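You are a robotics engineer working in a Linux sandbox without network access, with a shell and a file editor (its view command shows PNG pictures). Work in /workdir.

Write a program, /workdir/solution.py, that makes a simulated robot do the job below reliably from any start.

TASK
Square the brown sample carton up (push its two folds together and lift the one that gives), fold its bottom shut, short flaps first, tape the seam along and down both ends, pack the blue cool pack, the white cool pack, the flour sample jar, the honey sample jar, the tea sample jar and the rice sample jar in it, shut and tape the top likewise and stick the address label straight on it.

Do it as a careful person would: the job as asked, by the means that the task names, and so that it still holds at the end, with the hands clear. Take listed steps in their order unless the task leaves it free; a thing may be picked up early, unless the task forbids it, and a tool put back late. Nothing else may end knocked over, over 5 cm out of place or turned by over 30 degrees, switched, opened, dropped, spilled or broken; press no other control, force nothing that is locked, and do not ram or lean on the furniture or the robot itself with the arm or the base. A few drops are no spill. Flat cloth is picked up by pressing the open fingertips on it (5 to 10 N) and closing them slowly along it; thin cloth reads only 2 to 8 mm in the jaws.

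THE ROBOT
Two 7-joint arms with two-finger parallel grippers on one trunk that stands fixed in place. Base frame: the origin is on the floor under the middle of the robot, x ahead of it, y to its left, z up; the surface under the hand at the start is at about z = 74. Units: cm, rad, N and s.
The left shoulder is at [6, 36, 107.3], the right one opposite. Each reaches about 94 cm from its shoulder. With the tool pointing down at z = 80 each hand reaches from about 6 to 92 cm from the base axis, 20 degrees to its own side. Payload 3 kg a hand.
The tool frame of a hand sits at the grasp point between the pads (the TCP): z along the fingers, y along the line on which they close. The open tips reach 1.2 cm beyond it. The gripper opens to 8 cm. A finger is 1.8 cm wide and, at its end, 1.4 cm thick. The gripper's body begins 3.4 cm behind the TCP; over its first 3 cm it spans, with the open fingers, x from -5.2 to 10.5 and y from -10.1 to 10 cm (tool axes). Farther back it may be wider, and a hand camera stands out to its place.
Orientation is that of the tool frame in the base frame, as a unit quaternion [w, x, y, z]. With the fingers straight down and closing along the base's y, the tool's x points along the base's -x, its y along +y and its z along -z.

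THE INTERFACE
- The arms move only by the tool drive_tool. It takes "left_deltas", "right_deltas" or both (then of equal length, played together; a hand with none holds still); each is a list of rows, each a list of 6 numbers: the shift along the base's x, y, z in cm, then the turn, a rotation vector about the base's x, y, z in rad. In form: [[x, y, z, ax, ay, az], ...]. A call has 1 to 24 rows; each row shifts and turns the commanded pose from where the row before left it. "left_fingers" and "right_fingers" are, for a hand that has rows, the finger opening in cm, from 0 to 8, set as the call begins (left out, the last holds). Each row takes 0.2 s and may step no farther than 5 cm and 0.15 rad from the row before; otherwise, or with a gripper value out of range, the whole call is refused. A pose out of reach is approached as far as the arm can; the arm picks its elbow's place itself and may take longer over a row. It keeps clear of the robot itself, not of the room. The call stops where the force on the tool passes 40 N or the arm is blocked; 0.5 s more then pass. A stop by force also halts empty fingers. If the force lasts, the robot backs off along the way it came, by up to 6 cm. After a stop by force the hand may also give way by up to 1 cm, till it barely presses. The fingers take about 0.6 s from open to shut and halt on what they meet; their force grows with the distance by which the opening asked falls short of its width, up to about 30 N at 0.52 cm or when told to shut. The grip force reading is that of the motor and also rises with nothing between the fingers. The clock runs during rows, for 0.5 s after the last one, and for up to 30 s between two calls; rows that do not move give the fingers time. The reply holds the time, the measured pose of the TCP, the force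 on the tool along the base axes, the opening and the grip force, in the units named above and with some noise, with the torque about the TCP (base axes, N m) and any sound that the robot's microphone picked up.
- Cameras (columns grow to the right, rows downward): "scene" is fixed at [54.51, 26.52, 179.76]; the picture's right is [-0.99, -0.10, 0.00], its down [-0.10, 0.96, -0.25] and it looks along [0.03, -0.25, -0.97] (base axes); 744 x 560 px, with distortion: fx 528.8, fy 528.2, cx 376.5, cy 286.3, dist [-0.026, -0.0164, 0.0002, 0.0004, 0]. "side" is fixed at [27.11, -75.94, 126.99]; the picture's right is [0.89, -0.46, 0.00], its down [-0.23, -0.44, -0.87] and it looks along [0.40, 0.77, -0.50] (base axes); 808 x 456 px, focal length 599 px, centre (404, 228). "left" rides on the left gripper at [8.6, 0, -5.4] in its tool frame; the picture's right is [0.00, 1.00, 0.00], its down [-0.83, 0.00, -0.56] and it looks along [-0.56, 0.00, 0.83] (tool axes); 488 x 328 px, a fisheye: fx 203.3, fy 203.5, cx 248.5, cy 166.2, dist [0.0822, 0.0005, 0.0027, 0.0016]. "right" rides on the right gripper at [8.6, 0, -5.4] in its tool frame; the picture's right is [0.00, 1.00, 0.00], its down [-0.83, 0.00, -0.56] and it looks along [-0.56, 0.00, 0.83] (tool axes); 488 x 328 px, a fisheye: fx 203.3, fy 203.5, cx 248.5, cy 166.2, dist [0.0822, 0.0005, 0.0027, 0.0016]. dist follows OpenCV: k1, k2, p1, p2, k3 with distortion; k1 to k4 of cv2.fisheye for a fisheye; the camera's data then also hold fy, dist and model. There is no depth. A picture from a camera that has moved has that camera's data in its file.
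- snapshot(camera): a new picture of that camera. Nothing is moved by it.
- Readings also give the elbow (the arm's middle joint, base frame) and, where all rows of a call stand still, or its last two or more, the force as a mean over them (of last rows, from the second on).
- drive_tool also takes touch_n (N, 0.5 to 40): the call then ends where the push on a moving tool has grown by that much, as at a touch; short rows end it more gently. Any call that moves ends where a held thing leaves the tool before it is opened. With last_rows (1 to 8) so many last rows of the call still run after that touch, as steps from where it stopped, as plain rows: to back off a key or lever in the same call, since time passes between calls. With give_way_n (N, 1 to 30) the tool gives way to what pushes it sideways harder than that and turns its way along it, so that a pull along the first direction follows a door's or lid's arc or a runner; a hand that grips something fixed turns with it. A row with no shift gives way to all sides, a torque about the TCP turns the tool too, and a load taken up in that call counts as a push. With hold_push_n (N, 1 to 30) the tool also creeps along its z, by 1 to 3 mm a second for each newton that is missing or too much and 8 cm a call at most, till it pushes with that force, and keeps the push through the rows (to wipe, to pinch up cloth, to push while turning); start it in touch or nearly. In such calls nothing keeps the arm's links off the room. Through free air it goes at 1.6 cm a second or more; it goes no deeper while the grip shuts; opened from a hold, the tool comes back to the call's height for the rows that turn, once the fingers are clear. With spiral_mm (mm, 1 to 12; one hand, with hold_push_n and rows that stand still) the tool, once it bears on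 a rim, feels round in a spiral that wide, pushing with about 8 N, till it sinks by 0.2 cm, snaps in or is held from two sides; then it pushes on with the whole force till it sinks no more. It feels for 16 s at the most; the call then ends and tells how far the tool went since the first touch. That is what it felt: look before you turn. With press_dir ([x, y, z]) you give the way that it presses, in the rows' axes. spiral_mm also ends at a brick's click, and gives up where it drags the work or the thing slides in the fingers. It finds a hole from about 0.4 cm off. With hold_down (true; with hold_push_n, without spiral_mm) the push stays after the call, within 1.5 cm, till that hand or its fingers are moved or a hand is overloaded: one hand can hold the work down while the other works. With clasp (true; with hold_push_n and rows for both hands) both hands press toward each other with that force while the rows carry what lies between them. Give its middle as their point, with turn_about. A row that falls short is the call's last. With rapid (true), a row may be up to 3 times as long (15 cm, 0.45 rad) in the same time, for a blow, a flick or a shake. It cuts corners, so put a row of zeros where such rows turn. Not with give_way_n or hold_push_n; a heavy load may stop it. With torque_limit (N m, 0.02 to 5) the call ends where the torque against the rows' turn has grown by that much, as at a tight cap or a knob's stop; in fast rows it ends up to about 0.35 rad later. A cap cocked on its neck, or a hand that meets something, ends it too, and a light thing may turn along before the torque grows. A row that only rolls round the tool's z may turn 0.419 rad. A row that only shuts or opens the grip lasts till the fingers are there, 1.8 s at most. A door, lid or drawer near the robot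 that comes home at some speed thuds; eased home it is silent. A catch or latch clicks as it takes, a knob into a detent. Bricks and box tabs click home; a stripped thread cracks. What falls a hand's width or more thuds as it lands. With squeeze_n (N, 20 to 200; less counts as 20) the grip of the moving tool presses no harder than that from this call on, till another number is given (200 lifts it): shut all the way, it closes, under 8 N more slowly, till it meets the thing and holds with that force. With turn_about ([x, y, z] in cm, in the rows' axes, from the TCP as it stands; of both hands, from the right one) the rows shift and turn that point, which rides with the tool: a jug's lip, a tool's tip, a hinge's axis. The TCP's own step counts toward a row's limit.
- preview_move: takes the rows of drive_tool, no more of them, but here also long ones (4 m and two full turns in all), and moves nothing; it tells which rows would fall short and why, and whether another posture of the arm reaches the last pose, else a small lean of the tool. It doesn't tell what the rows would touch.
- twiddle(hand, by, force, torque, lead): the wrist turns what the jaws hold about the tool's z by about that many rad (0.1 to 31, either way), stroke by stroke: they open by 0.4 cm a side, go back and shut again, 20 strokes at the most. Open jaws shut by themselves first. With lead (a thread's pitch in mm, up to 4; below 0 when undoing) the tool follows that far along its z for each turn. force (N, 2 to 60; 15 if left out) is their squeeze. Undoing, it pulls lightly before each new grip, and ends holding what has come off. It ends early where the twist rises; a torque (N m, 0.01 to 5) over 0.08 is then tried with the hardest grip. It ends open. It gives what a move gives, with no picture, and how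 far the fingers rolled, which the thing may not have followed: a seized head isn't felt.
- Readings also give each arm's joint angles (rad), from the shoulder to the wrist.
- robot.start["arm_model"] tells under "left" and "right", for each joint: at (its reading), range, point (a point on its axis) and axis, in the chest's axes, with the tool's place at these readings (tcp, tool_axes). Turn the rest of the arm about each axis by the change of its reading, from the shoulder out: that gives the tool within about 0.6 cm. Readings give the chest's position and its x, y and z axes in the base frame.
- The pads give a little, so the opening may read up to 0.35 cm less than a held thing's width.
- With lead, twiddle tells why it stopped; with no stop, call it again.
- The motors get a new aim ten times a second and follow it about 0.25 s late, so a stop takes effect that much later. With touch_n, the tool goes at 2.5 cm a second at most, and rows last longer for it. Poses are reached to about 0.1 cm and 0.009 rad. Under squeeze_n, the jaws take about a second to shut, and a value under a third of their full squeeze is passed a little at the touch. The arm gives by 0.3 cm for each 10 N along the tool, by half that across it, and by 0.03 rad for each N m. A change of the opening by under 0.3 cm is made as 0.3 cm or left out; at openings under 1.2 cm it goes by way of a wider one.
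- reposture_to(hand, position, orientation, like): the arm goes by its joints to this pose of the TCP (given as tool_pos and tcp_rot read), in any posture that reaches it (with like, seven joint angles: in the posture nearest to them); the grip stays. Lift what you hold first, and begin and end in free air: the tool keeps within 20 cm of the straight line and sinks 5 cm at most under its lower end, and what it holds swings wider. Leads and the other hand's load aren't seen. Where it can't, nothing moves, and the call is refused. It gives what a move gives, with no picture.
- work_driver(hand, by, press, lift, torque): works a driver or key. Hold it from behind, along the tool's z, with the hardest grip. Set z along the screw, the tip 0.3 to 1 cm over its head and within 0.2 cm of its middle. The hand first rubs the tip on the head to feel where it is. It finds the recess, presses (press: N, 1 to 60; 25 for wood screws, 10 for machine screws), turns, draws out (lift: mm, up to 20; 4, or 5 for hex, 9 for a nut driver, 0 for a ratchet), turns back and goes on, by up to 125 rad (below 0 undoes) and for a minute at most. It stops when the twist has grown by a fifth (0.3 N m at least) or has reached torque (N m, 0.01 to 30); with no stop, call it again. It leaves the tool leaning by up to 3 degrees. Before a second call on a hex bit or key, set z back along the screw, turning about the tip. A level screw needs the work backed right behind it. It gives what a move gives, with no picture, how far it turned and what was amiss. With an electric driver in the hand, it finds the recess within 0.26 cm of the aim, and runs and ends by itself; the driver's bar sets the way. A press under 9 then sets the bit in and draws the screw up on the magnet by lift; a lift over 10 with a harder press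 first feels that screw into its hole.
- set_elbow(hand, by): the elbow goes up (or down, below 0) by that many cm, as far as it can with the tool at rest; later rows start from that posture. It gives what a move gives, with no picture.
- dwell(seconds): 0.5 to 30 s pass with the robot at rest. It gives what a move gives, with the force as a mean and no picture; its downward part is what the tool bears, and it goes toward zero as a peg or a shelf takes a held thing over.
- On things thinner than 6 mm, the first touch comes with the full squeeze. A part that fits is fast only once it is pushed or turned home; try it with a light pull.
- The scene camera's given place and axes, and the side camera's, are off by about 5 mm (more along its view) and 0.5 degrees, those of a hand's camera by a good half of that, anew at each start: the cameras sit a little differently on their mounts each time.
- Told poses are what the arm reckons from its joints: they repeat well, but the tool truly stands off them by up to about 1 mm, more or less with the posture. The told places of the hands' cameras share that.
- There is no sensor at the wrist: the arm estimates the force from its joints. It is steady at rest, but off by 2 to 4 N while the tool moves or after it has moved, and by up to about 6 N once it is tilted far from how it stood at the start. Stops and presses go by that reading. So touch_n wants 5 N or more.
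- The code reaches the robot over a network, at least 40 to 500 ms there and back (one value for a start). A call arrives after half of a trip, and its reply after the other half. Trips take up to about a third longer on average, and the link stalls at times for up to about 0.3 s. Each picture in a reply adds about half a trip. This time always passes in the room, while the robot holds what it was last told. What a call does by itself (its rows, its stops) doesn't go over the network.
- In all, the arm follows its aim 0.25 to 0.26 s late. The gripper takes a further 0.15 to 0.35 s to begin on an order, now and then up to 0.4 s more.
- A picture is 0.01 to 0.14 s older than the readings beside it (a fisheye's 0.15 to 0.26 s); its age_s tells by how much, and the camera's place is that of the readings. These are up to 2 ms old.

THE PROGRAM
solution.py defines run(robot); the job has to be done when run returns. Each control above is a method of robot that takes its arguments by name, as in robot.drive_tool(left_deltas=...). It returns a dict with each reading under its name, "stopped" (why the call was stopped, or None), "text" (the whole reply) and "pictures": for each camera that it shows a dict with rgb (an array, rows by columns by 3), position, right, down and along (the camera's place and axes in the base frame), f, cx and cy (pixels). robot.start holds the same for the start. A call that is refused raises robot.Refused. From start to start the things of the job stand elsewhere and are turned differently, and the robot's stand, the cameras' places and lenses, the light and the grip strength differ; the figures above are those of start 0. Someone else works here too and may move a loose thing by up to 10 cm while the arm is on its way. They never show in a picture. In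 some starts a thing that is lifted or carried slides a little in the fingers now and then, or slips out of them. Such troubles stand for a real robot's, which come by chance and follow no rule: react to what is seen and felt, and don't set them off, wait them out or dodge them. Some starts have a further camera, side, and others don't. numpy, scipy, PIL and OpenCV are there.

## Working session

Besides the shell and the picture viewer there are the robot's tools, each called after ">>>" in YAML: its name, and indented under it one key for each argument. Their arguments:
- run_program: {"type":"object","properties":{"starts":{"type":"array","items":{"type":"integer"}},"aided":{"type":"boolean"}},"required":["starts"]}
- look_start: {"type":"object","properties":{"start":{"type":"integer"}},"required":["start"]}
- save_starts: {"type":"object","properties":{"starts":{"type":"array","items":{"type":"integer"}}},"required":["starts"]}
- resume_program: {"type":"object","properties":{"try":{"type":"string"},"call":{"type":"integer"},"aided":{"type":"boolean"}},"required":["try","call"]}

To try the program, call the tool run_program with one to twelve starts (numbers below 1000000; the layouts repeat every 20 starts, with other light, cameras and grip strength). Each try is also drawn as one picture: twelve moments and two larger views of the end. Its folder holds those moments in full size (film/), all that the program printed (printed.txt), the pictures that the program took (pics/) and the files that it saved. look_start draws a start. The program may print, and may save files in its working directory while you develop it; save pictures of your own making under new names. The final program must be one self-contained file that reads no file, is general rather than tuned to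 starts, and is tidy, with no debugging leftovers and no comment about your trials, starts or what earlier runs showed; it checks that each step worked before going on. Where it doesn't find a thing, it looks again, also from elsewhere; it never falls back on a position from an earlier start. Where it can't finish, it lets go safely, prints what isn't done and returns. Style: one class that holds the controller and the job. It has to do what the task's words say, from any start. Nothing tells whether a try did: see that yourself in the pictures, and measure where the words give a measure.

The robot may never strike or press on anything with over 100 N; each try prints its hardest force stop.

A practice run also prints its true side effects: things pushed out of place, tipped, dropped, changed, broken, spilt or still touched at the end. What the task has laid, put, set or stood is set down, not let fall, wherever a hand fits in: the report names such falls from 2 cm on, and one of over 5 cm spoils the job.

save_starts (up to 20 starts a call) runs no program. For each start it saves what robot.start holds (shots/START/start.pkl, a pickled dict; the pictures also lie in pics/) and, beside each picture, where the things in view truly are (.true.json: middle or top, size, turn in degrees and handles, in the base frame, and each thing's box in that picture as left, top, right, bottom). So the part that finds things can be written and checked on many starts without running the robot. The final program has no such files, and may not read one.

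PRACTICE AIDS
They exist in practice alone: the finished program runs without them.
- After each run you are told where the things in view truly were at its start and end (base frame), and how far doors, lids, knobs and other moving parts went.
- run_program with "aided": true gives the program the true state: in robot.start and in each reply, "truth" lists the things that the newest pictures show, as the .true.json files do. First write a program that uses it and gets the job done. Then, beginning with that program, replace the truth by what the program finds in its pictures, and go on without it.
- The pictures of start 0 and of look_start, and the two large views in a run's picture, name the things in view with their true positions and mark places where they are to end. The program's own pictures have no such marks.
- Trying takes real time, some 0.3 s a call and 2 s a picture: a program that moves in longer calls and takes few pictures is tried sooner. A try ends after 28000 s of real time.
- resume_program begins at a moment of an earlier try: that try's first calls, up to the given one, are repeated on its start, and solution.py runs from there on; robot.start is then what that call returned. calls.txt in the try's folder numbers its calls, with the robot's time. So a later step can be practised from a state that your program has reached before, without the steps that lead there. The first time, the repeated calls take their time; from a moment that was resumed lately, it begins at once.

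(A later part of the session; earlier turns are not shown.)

```bash
cd /workdir/dev; cat src/30_work*
```

```text
    # ------------------------------------------------------------------ squaring up and turning over

    @staticmethod
    def stop_at(p, left, lean=6):
        """The pose in which the sides of the left fingers stand at a point of the left fold."""
        axes = leaning(left, lean, left)
        return p - axes @ vec(-.9, 0, 1.2), axes

    @staticmethod
    def lifter(p, left):
        """The pose in which the inner edge of the right hand's outer finger lies at a point of the right fold."""
        axes = leaning(-left, 7, np.cross(Z, left))
        return p - axes @ vec(0, -4, 1.2), axes

    @staticmethod
    def corner(angle, left):
        """From the left fold to the right one, with the tube opened by that angle."""
        return -(23.7 + 17 * cos(angle) + .4 * sin(angle)) * left + 17 * sin(angle) * Z

    def clear_fold(self):
        """Slides the flat carton to the right till there is room for the hand at its left fold. Tells its place."""
        for _ in range(3):
            x, y, yaw = self.find('flat carton', 'right', 112)
            left, bodies = heading(yaw + 90), self.obstacles(but='flat carton')
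            hand = self.underside(*self.stop_at(vec(x, y, TABLE + .4) + 22.6 * left, left), 4)
            shift = max((-gone * Y for gone in (0, *np.arange(3., 15))),
                        key=lambda shift: min(self.room(hand + shift, bodies), 1.2 + .6 * shift.any()) + shift[1] / 50
                        - .6 * shift.any())
            self.note('fold', self.room(hand, bodies), shift)
            if not shift.any():
                break
            self.go('right', (vec(x, y, 100), frame(-Z, -heading(yaw))))
            self.drag('right', vec(x, y, 75.1), shift, 8)
            self.places['flat carton'] = self.places['flat carton'] + shift
        return self.places['flat carton']

    def square_up(self):
        """Pushes the two folds together and lifts the right one, and takes the tube to the work place meanwhile."""
        self.middle = self.shape = None
        x, y, yaw = self.clear_fold()
        left = heading(yaw + 90)

        def squeeze():
            return (self.force('left') - self.force('right')) @ left / 2

        def hands(lean=6):
            return self.stop_at(near, left, lean), self.lifter(far, left)

        near, far = vec(x, y, TABLE + 22) + 22.6 * left, vec(x, y, TABLE + 22) - 22.7 * left
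        path = [hands()]
        near, far = near - 19 * Z, far - 19 * Z
        self.both(path + [hands()], grip={'left': 4, 'right': 8})
        near, far = near - 2.62 * Z, far - 2.15 * Z
        self.both([hands()], step=1)
        rest = squeeze()
        for step in [1.4] + [.1] * 16:
            near, far = near - step * left, far + step * left
            self.both([hands()] * 2, step=.3)
            if squeeze() - rest > 5:
                break
        else:
            raise Trouble('the two folds were not felt')
        far = far + 3 * Z + .15 * left
        self.both([hands()], step=.6)
        for _ in range(4):
            far = far + .2 * left
            self.both([hands()] * 2)
            if squeeze() - rest > 28:
                raise Trouble('the fold does not give')
        self.middle, self.yaw = vec(min(self.work_place[0], self.back - 16), LANE, TABLE), WORK
        start, end, path = near - .1 * left, self.at(12.5, 0, near[2]), []
        aside = start - left * max(start[1] - end[1], 0) / left[1]
        for angle in np.arange(20, 81, 2.5):
            slid, turned = np.interp(angle, [28, 45], [0, 1]), np.interp(angle, [42, 65], [0, 1])
            left = heading(90 + yaw * (1 - turned))
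            near = start + slid * (aside - start) + turned * (end - aside) + np.interp(angle, [20, 32], [0, 1.2]) * Z
            far = near + self.corner(angle, left)
            path.append(hands(np.interp(angle, [52, 76], [6, 28])))
        self.both(path, step=2)
        near, far = near - .4 * Z, near + self.corner(82, left) - Z
        self.both([hands(28)], step=.5)
        self.set_creases()
        self.shape = LONG + .2, 13.6, TABLE + 17.7
        self.check_carton()
        del self.places['flat carton']

    def set_creases(self):
        """Bends the tube past square by its upper right corner and holds it there, so that it comes to rest square."""
        def edge(pose):
            return pose[0] + pose[1] @ vec(0, -4, 1.2)

        def arc(start, end):
            return 17 * ((cos(start) - cos(end)) * Y + (sin(end) - sin(start)) * Z)

        if not self.press('right', -Z, 22, 3.5, rest=0 * Z):
            raise Trouble('the tube did not open')
        angle, base = 82., edge(self.pose('right'))[2] + .1 - 17 * sin(82)
        self.shift('left', Y, step=.25)
        self.go('left', (self.aim['left'][0] + 8 * Z, None), (self.aim['left'][0] + 16 * Y + 25 * Z, leaning(Y, 0, Y)))
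        for _ in range(20):
            ahead, outward = angle + (4 if angle < 126 else 2), sin(angle) * Z - cos(angle) * Y
            push = self.force('right') @ outward
            if angle < 100 and push < 5:
                raise Trouble('the tube fell shut again')
            ease = np.clip((push - np.interp(angle, [88, 100, 125], [22, 14, 6])) / 60, -.15, .3)
            self.go('right', (self.aim['right'][0] + arc(angle, ahead) + ease * outward, None), (None, None))
            angle = ahead
            if angle > 115:
                angle = 180 - np.degrees(np.arcsin(min(1, (edge(self.pose('right'))[2] - base + .35 * cos(angle)) / 17)))
            self.note('angle', angle)
            if angle > 134 or angle > 124 and self.force('right') @ (outward - Y) > 18:
                break
        self.wait(16)
        back = [(self.aim['right'][0] + arc(angle, to) + .6 * Z, None) for to in np.linspace(angle, 100, 7)]
        self.go('right', *back, (back[-1][0] + 6 * Z - 3 * Y, None), step=2)

    def roll_over(self, axis, half, centre, size, grasp, roll, to, yaw=0.):
        """Clasps the carton between the fingertips of both hands and sets it down turned by a right angle.

        It is clasped along the axis at the grasp point; size is its half length across that axis and its half height.
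        """
        def hands(point, gap, angle, swivel=0.):
            pair = []
            for outward in (axis, -axis):
                axes = rot(Z, swivel) @ rot(axis, angle) @ leaning(outward, 80, Z)
                pair.append((point + rot(Z, swivel) @ outward * gap - axes @ vec(.9, 0, 1.2), axes))
            return pair

        def squeeze():
            return (self.force('left') - self.force('right')) @ axis / 2

        high = vec(*grasp[:2], max(grasp[2] + 6, min(self.aim[hand][0][2] for hand in HANDS)))
        self.both([hands(high, half + 5, roll), hands(grasp, half + 3, roll)], grip={'left': 3, 'right': 3})
        rest, gap = squeeze(), half + .2
        self.both([hands(grasp, gap, roll)], step=.8)
        for _ in range(6):
            gap -= .22
            self.both([hands(grasp, gap, roll)] * 2)
            if squeeze() - rest > 6.5:
                break
        else:
            raise Trouble('the carton was not felt between the hands')
        path = []
        for part in np.linspace(0, 1, 10):
            middle = centre + part * (to - centre)
            middle[2] = TABLE + size[0] * sin(90 * part) + size[1] * cos(90 * part) + 1.2
            point = middle + rot(Z, yaw * part) @ rot(axis, 90 * part) @ (grasp - centre)
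            path.append(hands(point, gap, roll + 90 * part, yaw * part))
        self.both(path, step=2)
        point = point - 1.1 * Z
        self.both([hands(point, gap, roll + 90, yaw)] * 2, step=.4)
        self.both([hands(point, gap + 1, roll + 90, yaw), hands(point, gap + 4, roll + 90, yaw)], step=1)
        self.middle, self.yaw = to, self.yaw + yaw

    def stand_up(self):
        """Stands the tube on its top flaps."""
        self.roll_over(self.along, LONG + CARD / 2, self.at(0, 0, TABLE + 8.85), (13.6, 8.85),
                       self.at(0, 3, TABLE + 15), -45, self.work_place, WORK - self.yaw)
        self.move(*[[(self.aim[hand][0] + 18 * Z, None)] for hand in HANDS])
        self.shape = LONG + .2, SHORT + .2, self.level + FLAP - .2

    def turn_upright(self):
        """Rolls the carton over an end onto its taped bottom."""
        half = SHORT + CARD / 2
        if self.shape[0] > LONG:
            self.roll_over(self.across, half, self.at(0, 0, TABLE + 9.45), (12.4, 9.45), self.at(-4, 0, 90), -45,
                           self.middle)
            self.shape = 9.45, SHORT + .2, TABLE + 24.8
        self.roll_over(self.across, half, self.at(0, 0, TABLE + 12.4), (9.45, 12.4), self.at(.5, 0, 92.5), -90,
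                       self.middle)
        self.move(*[[(self.aim[hand][0] + 20 * Z, None)] for hand in HANDS])
        self.level = TOP_UP
        self.shape = LONG + .2, SHORT + .2, self.level + FLAP - .2

    def swivel(self, to, yaw):
        """Takes the open carton by a long flap and slides it to another place and heading."""
        def holding(height):
            return self.at(0, -SHORT, self.level + height), frame(-Z, -self.along)

        if np.linalg.norm(to - self.middle) < 2 and abs(yaw - self.yaw) < 3:
            return
        self.go('right', self.rise('right', self.level + 16), holding(16), width=5)
        self.go('right', holding(6.6), step=2)
        if not .1 < self.grip('right', 0) < .8:
            raise Trouble('the long flap is not in the fingers')
        start, first, path = self.middle, self.yaw, []
        for part in np.linspace(0, 1, 10):
            self.middle, self.yaw = start + part * (to - start), first + part * (yaw - first)
            path.append(holding(6.65))
        self.go('right', *path, turn=.08, step=1.5)
        self.grip('right', 5)
        self.go('right', holding(16))

    # ------------------------------------------------------------------ folding

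    def on_flap(self, hinge, outward, angle, radius, lean, camera, width=8.):
        """The pose in which the inner finger of an open hand lies on a flap that is folded in by that angle."""
        flap, normal = Z * cos(angle) - outward * sin(angle), outward * cos(angle) + Z * sin(angle)
        axes = leaning(outward, lean, camera)
        tip = hinge + radius * flap + normal * (CARD / 2 + .7 * abs(cos(lean + angle)))
        return tip - axes @ vec(0, -(width / 2 + .7) * np.sign(axes[:, 1] @ outward), 1.2), axes

    def fold_short_flaps(self, depth):
        """Bends both short flaps well past level, since they spring back."""
        def hands(angle, off=0., up=0.):
            lean = np.interp(angle, [45, 100, 150], [35, 15, 8])
            return [self.on_flap(self.at(end * (LONG + off), -2.7, self.level - .6 + up), end * self.along,
                                 angle, 4.2, lean, self.across) for end in (1, -1)]

        self.swivel(self.work_place, WORK)
        self.both([hands(0, 8, 14), hands(0, 6), hands(0, 1.5)], grip={'left': 8, 'right': 8})
        self.shape = None
        self.both([hands(angle) for angle in np.linspace(0, depth, 20)], step=1)
        self.wait(11)
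        self.both([hands(angle) for angle in np.linspace(depth, 60, 6)] + [hands(50, 5, 3), hands(50, 6, 14)], step=2)

    def on_long_flap(self, side, along, angle, off=0., up=0., radius=5., lean=40.):
        hinge = self.at(along, side * (SHORT + off), self.level - .2 + up)
        return self.on_flap(hinge, side * self.across, angle, radius, lean, -self.along)

    def fold_long_flaps(self):
        """Folds both long flaps at once, so that their pushes cancel. They spring back part of the way."""
        def hands(angle, off=0., up=0.):
            return [self.on_long_flap(side, 0, angle, off, up) for side in (1, -1)]

        self.both([hands(0, 7, 14), hands(0, 5), hands(0, 1.5)], grip={'left': 8, 'right': 8})
        self.both([hands(angle) for angle in np.linspace(0, 94, 19)], step=1.2)
        self.wait(3)
        self.both([hands(70), hands(50), hands(45, 2, 2), hands(45, 8, 10)], step=2)

    def trap_short_flaps(self):
        """Brings the near long flap over the short ones while the right hand holds these down.

        The contents keep them from being bent far enough to rest level. The left hand turns the flap by its end, since
        a push would slide the carton.
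        """
        axes = leaning(-self.across, 14, self.across)

        def holder(across, height):
            return self.at(0, across, self.level + height) - axes @ vec(0, 0, 1.2), axes

        def pincher(angle, off=0., up=0.):
            turn = rot(self.along, angle)
            return self.at(10.5 + off, SHORT, self.level - .2 + up) + 6.8 * turn @ Z, turn @ leaning(self.along, 80, Z)

        self.both([(pincher(0, 10, 10), holder(-1.2, 16)), (pincher(0, 5), holder(-1.2, 5))], grip={'left': 4, 'right': 8})
        self.both([(pincher(0, 3), holder(-2.2, 3.3)), (pincher(0), holder(-2.2, -.6))], step=1)
        if not .1 < self.grip('left', 0) < .8:
            raise Trouble('the long flap is not in the fingers')
        self.go('left', *[pincher(angle) for angle in np.linspace(4, 70, 18)])
        self.go('right', holder(-2.6, 3), holder(-4, 10), holder(-4, 18))
        self.wait(8)
        self.go('left', *[pincher(angle) for angle in range(62, 37, -6)])
        self.grip('left', 2.5)
        self.go('left', pincher(38, 6), pincher(20, 10, 14), step=2)

    def fold_top_flaps(self):
        """Folds the near long flap on and holds the carton by it while the far one is folded."""
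        def near(angle, off=0., up=0.):
            return self.on_long_flap(1, 0, angle, off, up)

        def far(angle, off=0., up=0.):
            return self.on_long_flap(-1, 0, angle, off, up, np.interp(angle, [45, 80], [7, 5]))

        self.both([(near(20, 7, 14), far(0, 7, 14)), (near(20, 4), far(0, 5)), (near(20), far(0, 2))],
                  grip={'left': 8, 'right': 8})
        rest = self.force('left')
        self.go('left', *[near(angle) for angle in range(25, 91, 5)], (None, None), step=1.2)
        if not self.press('left', -Z, 22, 2.5, rest=rest):
            raise Trouble('the near long flap is not under the left hand')
        self.go('right', *[far(angle) for angle in range(0, 96, 5)], step=1.2)
        self.wait(3)
        self.both([(near(*pose), far(*pose)) for pose in ((70,), (50,), (45, 2, 2), (45, 8, 10))], step=2)

    def shut_bottom(self):
        self.fold_short_flaps(150)
        self.retire('left')
        self.swivel(self.tape_place, TAPE)
        self.fold_long_flaps()

    def shut_top(self):
        self.retire('left')
        self.fold_short_flaps(122)
        self.retire('left')
        self.trap_short_flaps()
        self.retire('left')
        self.swivel(self.tape_place, TAPE)
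        self.fold_top_flaps()

    def hold_seam(self):
        """The left hand presses both long flaps down at the near end, a finger on each."""
        axes = leaning(-self.along, 9, -self.along)

        def holder(height):
            return self.at(-8.8, 0, self.level + height) - axes @ vec(.9, 0, 1.2), axes

        self.go('left', holder(12), holder(7), (None, None), width=6)
        rest = self.force('left')
        self.go('left', holder(.1), (None, None), step=.8)
        if not self.press('left', -Z, 19, 2.5, rest=rest):
            raise Trouble('the long flaps are not under the left hand')

    # ------------------------------------------------------------------ taping

    @staticmethod
    def on_handle(place):
        """The pose in which the tape gun is held where it lies."""
        return placed(vec(-7.4, -2.83, 76.9), place), frame(-Z, -heading(place[2]))

    def handle_line(self):
        """The way that the held gun's handle runs and where it passes the pads, in the tool's axes, if it shows.

        The camera sees it from close by, so its width in the picture tells how far off it is.
        """
        picture = self.picture('right')
        p, axes = self.pose('right')
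        eye = (np.asarray(picture['position']) - p) @ axes
        grid = np.dstack(np.broadcast_arrays(np.arange(2, 8.3, .25)[:, None], np.arange(-4, 4, .01), -1.7))
        rgb = self.colours(picture, grid @ axes.T + p)
        points = []
        for row, redness in zip(grid, ndimage.gaussian_filter1d(rgb @ (1, -2, 1) / rgb.sum(axis=2), 2)):
            middle = np.median(redness[360:440])
            runs = ndimage.label(redness > middle / 2)[0]
            if middle > .1 and runs[400]:
                ends = row[runs == runs[400]][[0, -1]]
                points.append(eye + (ends.mean(axis=0) - eye) * 2.2 / (ends[1, 1] - ends[0, 1] + 1e-6))
        if len(points) < 15:
            return None
        points = np.array(points)
        slopes = [stats.theilslopes(points[:, k], points[:, 0])[0] for k in (1, 2)]
        way = vec(1, *slopes)
        return unit(way), np.median(points - points[:, :1] * way, axis=0)

    def gauge_gun(self):
        """Notes how the gun has turned and sunk in the fingers since it was taken. Tells whether it is fit for use."""
        line = self.handle_line()
        if line is None:
            return False
        turn, sunk = Rotation.align_vectors(line[:1], self.gun_taken[:1])[0], (line[1] - self.gun_taken[1])[2]
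        self.note('gauge', np.degrees(turn.as_rotvec()), sunk)
        if abs(sunk) > 1.2:
            return False
        self.gun_turn, self.gun_sunk = turn.as_matrix(), sunk
        return np.degrees(turn.magnitude()) < 10.5

    def with_gun(self, p, axes):
        """The pose that puts the gun where a hand that held it true would put it from this pose."""
        return p - self.gun_sunk * axes[:, 2], axes @ self.gun_turn.T

    def take_gun(self):
        """Grips the tape gun where it lies."""
        p, axes = self.on_handle(self.find('tape gun', 'right', 100))
        self.go('right', (p + 20 * Z, axes), (p + 5 * Z, axes), width=6)
        if self.go('right', (p, axes), step=.5, touch_n=12) or not 1.8 < self.grip('right', 0) < 2.5:
            self.grip('right', 6)
            raise Trouble('the tape gun is not in the fingers')
        self.held['right'] = 'tape gun', p + .1 * Z, axes
        self.gun_taken, self.gun_turn, self.gun_sunk, self.gun_reach = self.handle_line(), np.eye(3), 0, 17.86
        if self.gun_taken is None:
            raise Trouble('the tape gun is not seen in the fingers')

    def lay_gun(self, place):
        if 'right' not in self.held:
            self.take_gun()
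            self.shift('right', 3 * Z, step=1)
        p, axes = self.on_handle(place)
        self.set_down('right', p + .1 * Z, axes)
        self.places['tape gun'] = place
        x, y, turn = self.find('tape gun', 'right', 100) - place
        if np.hypot(x, y) > 2.5 or cos(turn) < cos(15):
            raise Trouble('the tape gun does not lie where it was put')

    def gun_at(self, along, height, pitch):
        """The pose that puts the gun's roller there on the seam's plane, with the handle raised by that angle."""
        nose = cos(pitch) * self.along - sin(pitch) * Z
        back = sin(pitch) * self.along + cos(pitch) * Z
        return self.with_gun(self.at(along, 0, self.level + height) - self.gun_reach * nose + 3.08 * back,
                             frame(np.cross(back, nose), -nose))

    def roll_on(self, along, height, pitch, way, newtons, reach):
        """Feels for the carton with the roller, from that place on, till the tape takes hold. Tells how far it went."""
        start, axes = self.gun_at(along, height, pitch)
        self.go('right', (start, axes), (None, None), (None, None), step=.3)
        rest, rips = self.force('right'), self.heard.count('rip')
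        for gone in np.arange(.2, reach, .2):
            self.go('right', (start + gone * way, None), (None, None), (None, None))
            if self.heard.count('rip') > rips or (rest - self.force('right')) @ way > newtons:
                break
        return gone

    def tape_seam(self):
        """Rolls the tape up the far end, along the seam and down the near end, and cuts it there.

        The gun gives in the fingers at little more than the push that the tape needs, and the push then fades. So on the
        ends the roller is steered ever deeper.
        """
        end = LONG + CARD / 2
        self.retire('right')
        self.take_gun()
        self.hold_seam()
        self.shift('right', 3 * Z, step=1)
        p, axes = self.gun_at(6, 4, 86)
        self.go('right', (vec(min(self.aim['right'][0][0], 56), -54, 88), None), (p - 18 * self.across, axes),
                self.gun_at(end + 4, 4, 86), step=3, turn=.1)
        if not self.gauge_gun():
            self.shift('right', -18 * self.across)
            raise Trouble('the tape gun has turned in the fingers')
        self.go('right', self.gun_at(end + 4, 4, 86), self.gun_at(end + 3.5, -4.5, 86), step=3, turn=.1)
        self.heard = ''
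        far = end + 2.4 - self.roll_on(end + 2.4, -4.5, 86, -self.along, 5.5, 2.1)
        self.go('right', self.gun_at(far - .3, -4.5, 86), self.gun_at(far - .9, -.4, 86), self.gun_at(far - .2, .9, 86),
                self.gun_at(far - .4, 1.8, 86), step=.5)
        self.note('rips far', self.heard.count('rip'), round(far - end, 1))
        self.gauge_gun()
        self.heard = ''
        top = 1.45 - self.roll_on(end - .6, 1.7, 86, -Z, 7, 2)
        self.go('right', self.gun_at(end - .6, top, 86), self.gun_at(end - 3, top, 88), self.gun_at(end - 7.6, top, 88),
                step=.6)
        if 'rip' not in self.heard:
            self.shift('right', 4 * Z, step=1)
            self.shift('right', -18 * self.across)
            raise Trouble('the tape has not taken hold')
        self.hold_side()
        self.gun_reach += top - .87
        near = -end - .8
        self.go('right', *[self.gun_at(*spot) for spot in ((0, .75, 70), (-6, .55, 52), (near + 1, .4, 40))],
                step=1, turn=.06)
        self.note('rips top', self.heard.count('rip'), round(top, 1))
        self.go('right', *[self.gun_at(*spot) for spot in ((near - .7, .4, 40), (near - 1.9, .3, 40), (near - 2.2, -.8, 22))],
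                step=.5, turn=.06)
        self.gauge_gun()
        self.heard = ''
        wall = near - 1.2 + self.roll_on(near - 1.2, -.8, 22, self.along, 6, 2.3)
        self.go('right', self.gun_at(wall + .2, -.8, 22), self.gun_at(wall + .8, -4.3, 22), step=.5)
        self.note('rips near', self.heard.count('rip'), self.heard.count('snap'), round(wall - near, 1))
        self.go('right', self.gun_at(wall + .3, -4.6, 40), turn=.05)
        for pitch in range(44, 63, 3):
            self.heard = ''
            self.go('right', self.gun_at(wall + .3, -4.6, pitch), turn=.04)
            if 'snap' in self.heard:
                break
        else:
            raise Trouble('the tape was not cut')
        self.go('right', self.gun_at(near - 4, -4.4, pitch), self.gun_at(near - 4, 5, pitch), step=1.5)
        self.shift('right', -18 * self.across + 6 * self.along)
        self.shift('left', 3 * Z, step=1.5)

    def hold_side(self):
        """The tape now holds the flaps; the left hand makes way for the gun and holds the carton by its edge."""
        axes = leaning(self.across, 12, self.across)

        def holder(along, across, height):
            return self.at(along, across, self.level + height) - axes @ vec(.9, 0, 1.2), axes

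        self.shift('left', 2 * Z, step=.7)
        self.go('left', (self.aim['left'][0] + 6 * self.across, None), holder(-7, 11, 2), holder(0, 8.3, 2),
                holder(0, 8.3, .5), (None, None), width=8, step=3)
        if not self.press('left', -Z, 15, 1.5):
            raise Trouble('the carton is not under the left hand')

    def tape(self, gun_place):
        """Tapes the shut face, lays the gun down and looks at the strip."""
        self.attempt(self.tape_seam)
        self.attempt(self.lay_gun, gun_place)
        self.shape = LONG + .2, SHORT + .2, self.level
        self.check_carton()
```

```bash
cd /workdir/dev; cat src/40_pack* src/50_label* src/60_job*
```

```text
    # ------------------------------------------------------------------ packing

    def carton_body(self, margin):
        return placed(block(LONG + margin, SHORT + margin, TABLE, 93), vec(*self.middle[:2], self.yaw))

    def obstacles(self, but, margin=1.2):
        """The corners of the wall, of all that stands on the table and of the carton with a margin round it."""
        bodies = [block(120, 5, TABLE, 200) + (self.wall + 4.5) * Y]
        bodies += [placed(BODIES[name], place) for name, place in self.places.items() if name != but]
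        return bodies if self.middle is None else bodies + [self.carton_body(margin)]

    @staticmethod
    def room(points, bodies):
        """How far points stay, sideways, from the bodies that reach up to them."""
        least = 20.
        for body in bodies:
            outline = cv2.convexHull(body[:, :2].astype(np.float32))
            for x, y, _ in points[points[:, 2] < body[:, 2].max() + .5]:
                least = min(least, -cv2.pointPolygonTest(outline, (x, y), True))
        return least

    @staticmethod
    def underside(p, axes, width):
        """Points on the fingers, on the underside of the hand and round the wrist."""
        fingers = [(x, side * (width / 2 + out), z) for x in (-1, 1) for side in (-1, 1)
                   for out, z in ((0, 1.2), (1.4, 1.2), (1.9, -1), (2.6, -2.5))]
        return np.vstack([fingers, PALM, WRIST]) @ axes.T + p

    @staticmethod
    def spins(x, y):
        """The headings of the camera that the left wrist allows over a place."""
        return bearing(vec(x - 6, y - 36)) + np.arange(-10, 286, 5.)

    def best_grasp(self, name, place, spin, pitch):
        """The grasp with the most room round the hand: its merit, its place, the camera's heading and the opening."""
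        x, y, long_way = place
        ways, bodies, tilt, options = self.spins(x, y), self.obstacles(but=name), self.fallen.get(name), []
        if 'pack' in name or tilt == 90:
            ways = [way for way in long_way + np.arange(-720, 721, 180) if ways[0] <= way <= ways[-1]]
        for way in ways:
            p = vec(x, y, 76.4 if tilt else 77.8) if 'jar' in name else vec(x, y, 76.1) + .9 * heading(way)
            awkward = .3 * (1 - cos(way - long_way)) if tilt == 90 else abs(way - spin) / 900
            for width in (7.4, 6.4):
                room = self.room(self.underside(p, leaning(heading(way), pitch, heading(way)), width), bodies)
                options.append((min(room, 1.6) + .3 * (width - 7.4) - awkward, p, way, width))
        return max(options, key=lambda option: option[0])

    def best_drag(self, name, spin, pitch):
        """The shift of a pack, and the camera's heading for it, that makes the most room for a grasp."""
        place, bodies, options = self.places[name], self.obstacles(but=name), []
        outline = placed(vec(*[(x, y, TABLE) for x in np.linspace(-4.25, 4.25, 5) for y in (-2.5, 0, 2.5)]), place)
        hands = {way: self.underside(vec(*place[:2], 77.6), frame(-Z, heading(way)), 1.5)
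                 for way in self.spins(*place[:2])[::3]}
        for shift in (length * heading(angle) for length in (2, 4, 6, 8) for angle in range(0, 360, 20)):
            x, y, _ = place + shift
            if self.edge + 4 < x < 80:
                free = {way: min(self.room(hand + part * shift, bodies) for part in (0, .5, 1))
                        for way, hand in hands.items()}
                way = max(free, key=free.get)
                room = min(free[way], *(self.room(outline + part * shift, bodies) + 1 for part in (.5, 1)),
                           self.best_grasp(name, place + shift, spin, pitch)[0])
                options.append((room - np.linalg.norm(shift) / 40, shift, way))
        return max(options, key=lambda option: option[0])

    def drag(self, hand, top, shift, width):
        """Slides a flat thing along the table under the fingertips."""
        self.go(hand, (top + 8 * Z, None), (top + 2 * Z, None), (None, None), width=width)
        rest = self.force(hand)
        self.go(hand, (top + 1.4 * Z, None), (None, None), step=.5)
        if not self.press(hand, -Z, 10, 1, rest=rest):
            raise Trouble('there is nothing to slide under the fingers')
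        self.shift(hand, shift, step=.8)
        self.shift(hand, 8 * Z, step=2)

    def pick(self, name, spin, pitch):
        """Takes a jar or a pack with the left hand."""
        drags, missed = 0, False
        for _ in range(8):
            _, planned, first, width = self.best_grasp(name, self.places[name], spin, pitch)
            self.carry('left', planned, first, pitch)
            self.go('left', (vec(*planned[:2], 95), None), (None, None), (None, None), width=8)
            chart = self.look('left')
            for other, *_ in PACKING:
                if other != name and other in self.places:
                    self.spot(other, chart, near=not missed)
            if not self.spot(name, chart):
                self.fallen.setdefault(name, 0)
                self.find(name, 'left', 108)
                continue
            room, p, way, width = self.best_grasp(name, self.places[name], spin, pitch)
            self.note('grasp', room, p, way, width)
            if room < .7 and 'pack' in name and drags < 2:
                drags += 1
                _, shift, way = self.best_drag(name, spin, pitch)
                self.carry('left', self.places[name] * (1, 1, 0), way)
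                self.drag('left', vec(*self.places[name][:2], 76.4), shift, 1.5)
                self.places[name] = self.places[name] + shift
            elif np.linalg.norm(p - planned) < 4:
                if abs(way - first) > 20:
                    self.carry('left', p, way, pitch)
                axes = leaning(heading(way), pitch, heading(way))
                self.go('left', (vec(*p[:2], 95), axes), (p + 5.5 * Z, None), width=width)
                landed = self.go('left', (p, None), step=.5, touch_n=10)
                if not landed and abs(self.grip('left', 0) - (4.4 if 'jar' in name else 4.95)) < .35:
                    self.held['left'] = name, p, axes
                    self.shift('left', 3 * Z, step=1.5)
                    return
                self.grip('left', width)
                self.fallen.setdefault(name, 0)
                missed = True
        raise Trouble(f'the {name} was not grasped')

    def tip(self, name):
        """Sets the held jar on its rim where there is room, so that it tips on by a right angle as it is let go."""
        def pose(x, y, way):
            return vec(x, y, 77.1), leaning(-heading(way), 58, heading(way))

        def merit(place):
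            p, axes = pose(*place)
            points = np.vstack([self.underside(p, axes, 7.4), placed(drum(4, TABLE, TABLE)[::6], place)])
            return min(self.room(points, bodies), 3) - np.linalg.norm(p - self.aim['left'][0]) / 40

        bodies = self.obstacles(but=name)
        place = max((vec(6, 36, way + turn) + reach * heading(way) for reach in range(42, 57, 2) for way in range(-48, 1, 4)
                     for turn in (90, 120, 150, 180) if 6 + reach * cos(way) > self.edge + 7), key=merit)
        p, axes = pose(*place)
        self.carry('left', p * (1, 1, 0), place[2])
        self.go('left', (p + 18 * Z, axes), (p + 2.5 * Z, axes), step=3)
        self.go('left', (p - .6 * Z, axes), step=.3, touch_n=8)
        self.grip('left', 7.4)
        del self.held['left']
        self.places[name] = place
        self.go('left', (p - 3 * axes[:, 2] + 2 * Z, None), (p + 18 * Z, None), (p + 29 * Z, frame(-Z, heading(place[2]))))
        self.find(name, 'left', 104)

    def retrieve(self, name):
        """Finds a thing that has slipped and slides the carton away from it. Tells whether it lies outside the carton."""
        def gap():
            return self.room(vec((*self.places[name][:2], TABLE)), [self.carton_body(0)])

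        over_carton = gap() < 5
        try:
            self.find(name, 'left', 108)
        except Trouble:
            if not over_carton:
                raise
            return False
        if gap() < 12:
            self.retire('left')
            self.swivel(self.work_place - 16 * Y, WORK)
            self.retire('right')
        return True

    def stow(self, name, lane, spot, shove):
        """Sets a thing down at a spot in a lane of the carton, and shoves it on till its rim stands at shove.

        The hand only just fits in. It leans away from the robot, which keeps the wrist off the flaps.
        """
        spin, pitch = self.yaw - 90 * lane, 6 * lane
        low = 78.75 if 'jar' in name else 77.3

        def inside(along, z, entering=False):
            lateral = (3.7 if lane > 0 else -2.4) - .7 * lane * entering
            lean = rot(self.across, np.interp(along, [1.8, 2.5], [0, -10]))
            return self.at(along, lateral, z), lean @ leaning(heading(spin), pitch, heading(spin))

        if name in self.fallen and not self.retrieve(name):
            del self.places[name]
            self.retire('right')
            return
        self.pick(name, spin, min(pitch, 0))
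        for _ in range(4):
            if self.fallen.get(name):
                self.tip(name)
                self.pick(name, spin, min(pitch, 0))
        width, beside = self.width('left'), vec(self.work_place[0], LANE + LONG + 14, LOW)
        self.go('left', self.rise('left', LOW), (beside, None))
        self.carry('left', beside, spin, pitch, LOW)
        if self.middle[1] < LANE - 5:
            self.swivel(self.work_place, WORK)
            self.retire('right')
        self.go('left', self.rise('left', 100), inside(0, 100, True))
        self.go('left', inside(0, 85, True), inside(0, 83), inside(spot, low + 2), step=2)
        self.go('left', inside(spot, low), step=.7)
        self.grip('left', width + 1.1)
        del self.places[name], self.held['left']
        if shove:
            behind = -1.75 if shove > 0 else 2.5
            self.go('left', inside(spot, 81.5), step=2)
            self.go('left', inside(0, 81.5), inside(behind, 81.5), (None, None), width=0, step=1)
            self.go('left', inside(behind, min(low, 78.1)), step=1)
            opening = float(np.clip(2 * (abs(shove) - 2.6), 0, 8))
            self.go('left', inside(shove - np.sign(shove) * (opening / 2 + 1.4), min(low, 78.1)), step=.5)
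            if opening:
                self.grip('left', opening)
            self.go('left', inside(0, min(low, 78.1)), (None, None), width=max(opening - 1.5, 0))
            spot = 0
        self.go('left', inside(spot, 82), inside(0, 83), inside(0, 86, True), inside(0, 100, True), step=3)

    def check_contents(self):
        self.retire('left')
        self.view('right', *self.at(0, -4.6, 112))
    # ------------------------------------------------------------------ labelling

    def take_label(self):
        """Pinches the label's free end, lifting it meanwhile, and peels it off the feeder."""
        self.retire(*HANDS)
        x, y, yaw = self.find('label', 'left', 102)
        way = heading(yaw)
        axes = leaning(-way, 52, heading(yaw + 90))
        fingers = axes[:, 2]
        p = vec(x, y, 81.5) - 3.05 * way - 1.2 * fingers
        self.swing('left', p - 5 * fingers + 12 * Z, axes, like=[0, .5, .4, 2.3, -2.3, .7, 1])
        self.go('left', (p - 5 * fingers, axes), (p - 3 * fingers, axes), width=4)
        self.go('left', (p, axes), step=1)
        self.go('left', (p + 1.4 * Z, axes), *[(None, None)] * 4, step=.7, width=0)
        self.held['left'] = 'label', p, axes
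        self.shift('left', 2 * Z - way, step=.4)
        self.shift('left', 15 * Z - 5 * way, step=1)
        self.picture('left')

    def lay_label(self):
        """Sets the label's far end on the carton and lowers the rest till it sticks, then draws the fingers off."""
        axes = leaning(-self.along, 45, self.across)

        def holding(along, height):
            return self.at(along, 4.2, self.level + height) - 1.2 * axes[:, 2], axes

        self.take_label()
        self.go('left', holding(-.1, 14), holding(-.1, 9), step=3, turn=.1)
        self.go('left', holding(-.6, 7.5), holding(-2.2, 6), holding(-3.1, 4.5), holding(-3.6, 3.2), holding(-3.8, 2.6),
                step=.4)
        self.grip('left', 1.5)
        del self.held['left']
        self.go('left', holding(-6.8, 4), step=.3)
        self.go('left', holding(-8, 12))

    def rub_label(self):
        """Presses the label on with the fingertips, spot by spot; a stroke would drag the carton along."""
        axes = frame(-Z, -self.along)

        def dab(along, height):
            return self.at(along, 4.2, self.level + 1.2 + height), axes

        self.go('left', dab(0, 8), dab(0, 1), (None, None), width=1)
        rest = self.force('left')
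        self.go('left', dab(0, .1), (None, None), step=.5)
        if not self.press('left', -Z, 12, 1.2, rest=rest):
            raise Trouble('the label is not under the fingers')
        depth = self.aim['left'][0][2] - dab(0, 0)[0][2]
        heights = 1, 1, *np.linspace(.3, depth, 7), depth, depth, .3, 1
        for width in (1, 4.4):
            self.go('left', dab(0, 1), (None, None), width=width)
            self.go('left', *[dab(along, height) for along in (2.6, 4.8, .4, -1.8, -4) for height in heights])
        self.check_carton()

    # ------------------------------------------------------------------ the job

    def attempt(self, step, *args):
        """Does a step. After a mishap the hands let go, the carton is looked at and the step is begun anew."""
        mishaps = []
        for _ in range(4):
            try:
                if mishaps:
                    self.let_go()
                    if self.shape:
                        self.check_carton()
                return step(*args)
            except Trouble as trouble:
                print('Mishap:', trouble)
                mishaps.append(trouble)
        raise Stuck(mishaps[-1])

    def steps(self):
        return [
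            ('survey', self.survey),
            ('park', lambda: self.lay_gun(self.gun_park)),
            ('square', self.square_up),
            ('stand', self.stand_up), ('standc', self.check_carton),
            ('bottom', self.shut_bottom),
            ('tape', lambda: self.tape(self.gun_park)),
            ('flip', self.turn_upright),
            ('place', lambda: (self.retire('left'), self.swivel(self.work_place, WORK), self.check_carton())),
            *[(spot[0].split()[0], lambda spot=spot: self.stow(*spot)) for spot in PACKING],
            ('contents', self.check_contents),
            ('top', self.shut_top),
            ('tape2', lambda: self.tape(self.gun_home)),
            ('label', self.lay_label),
            ('rub', self.rub_label),
        ]
```

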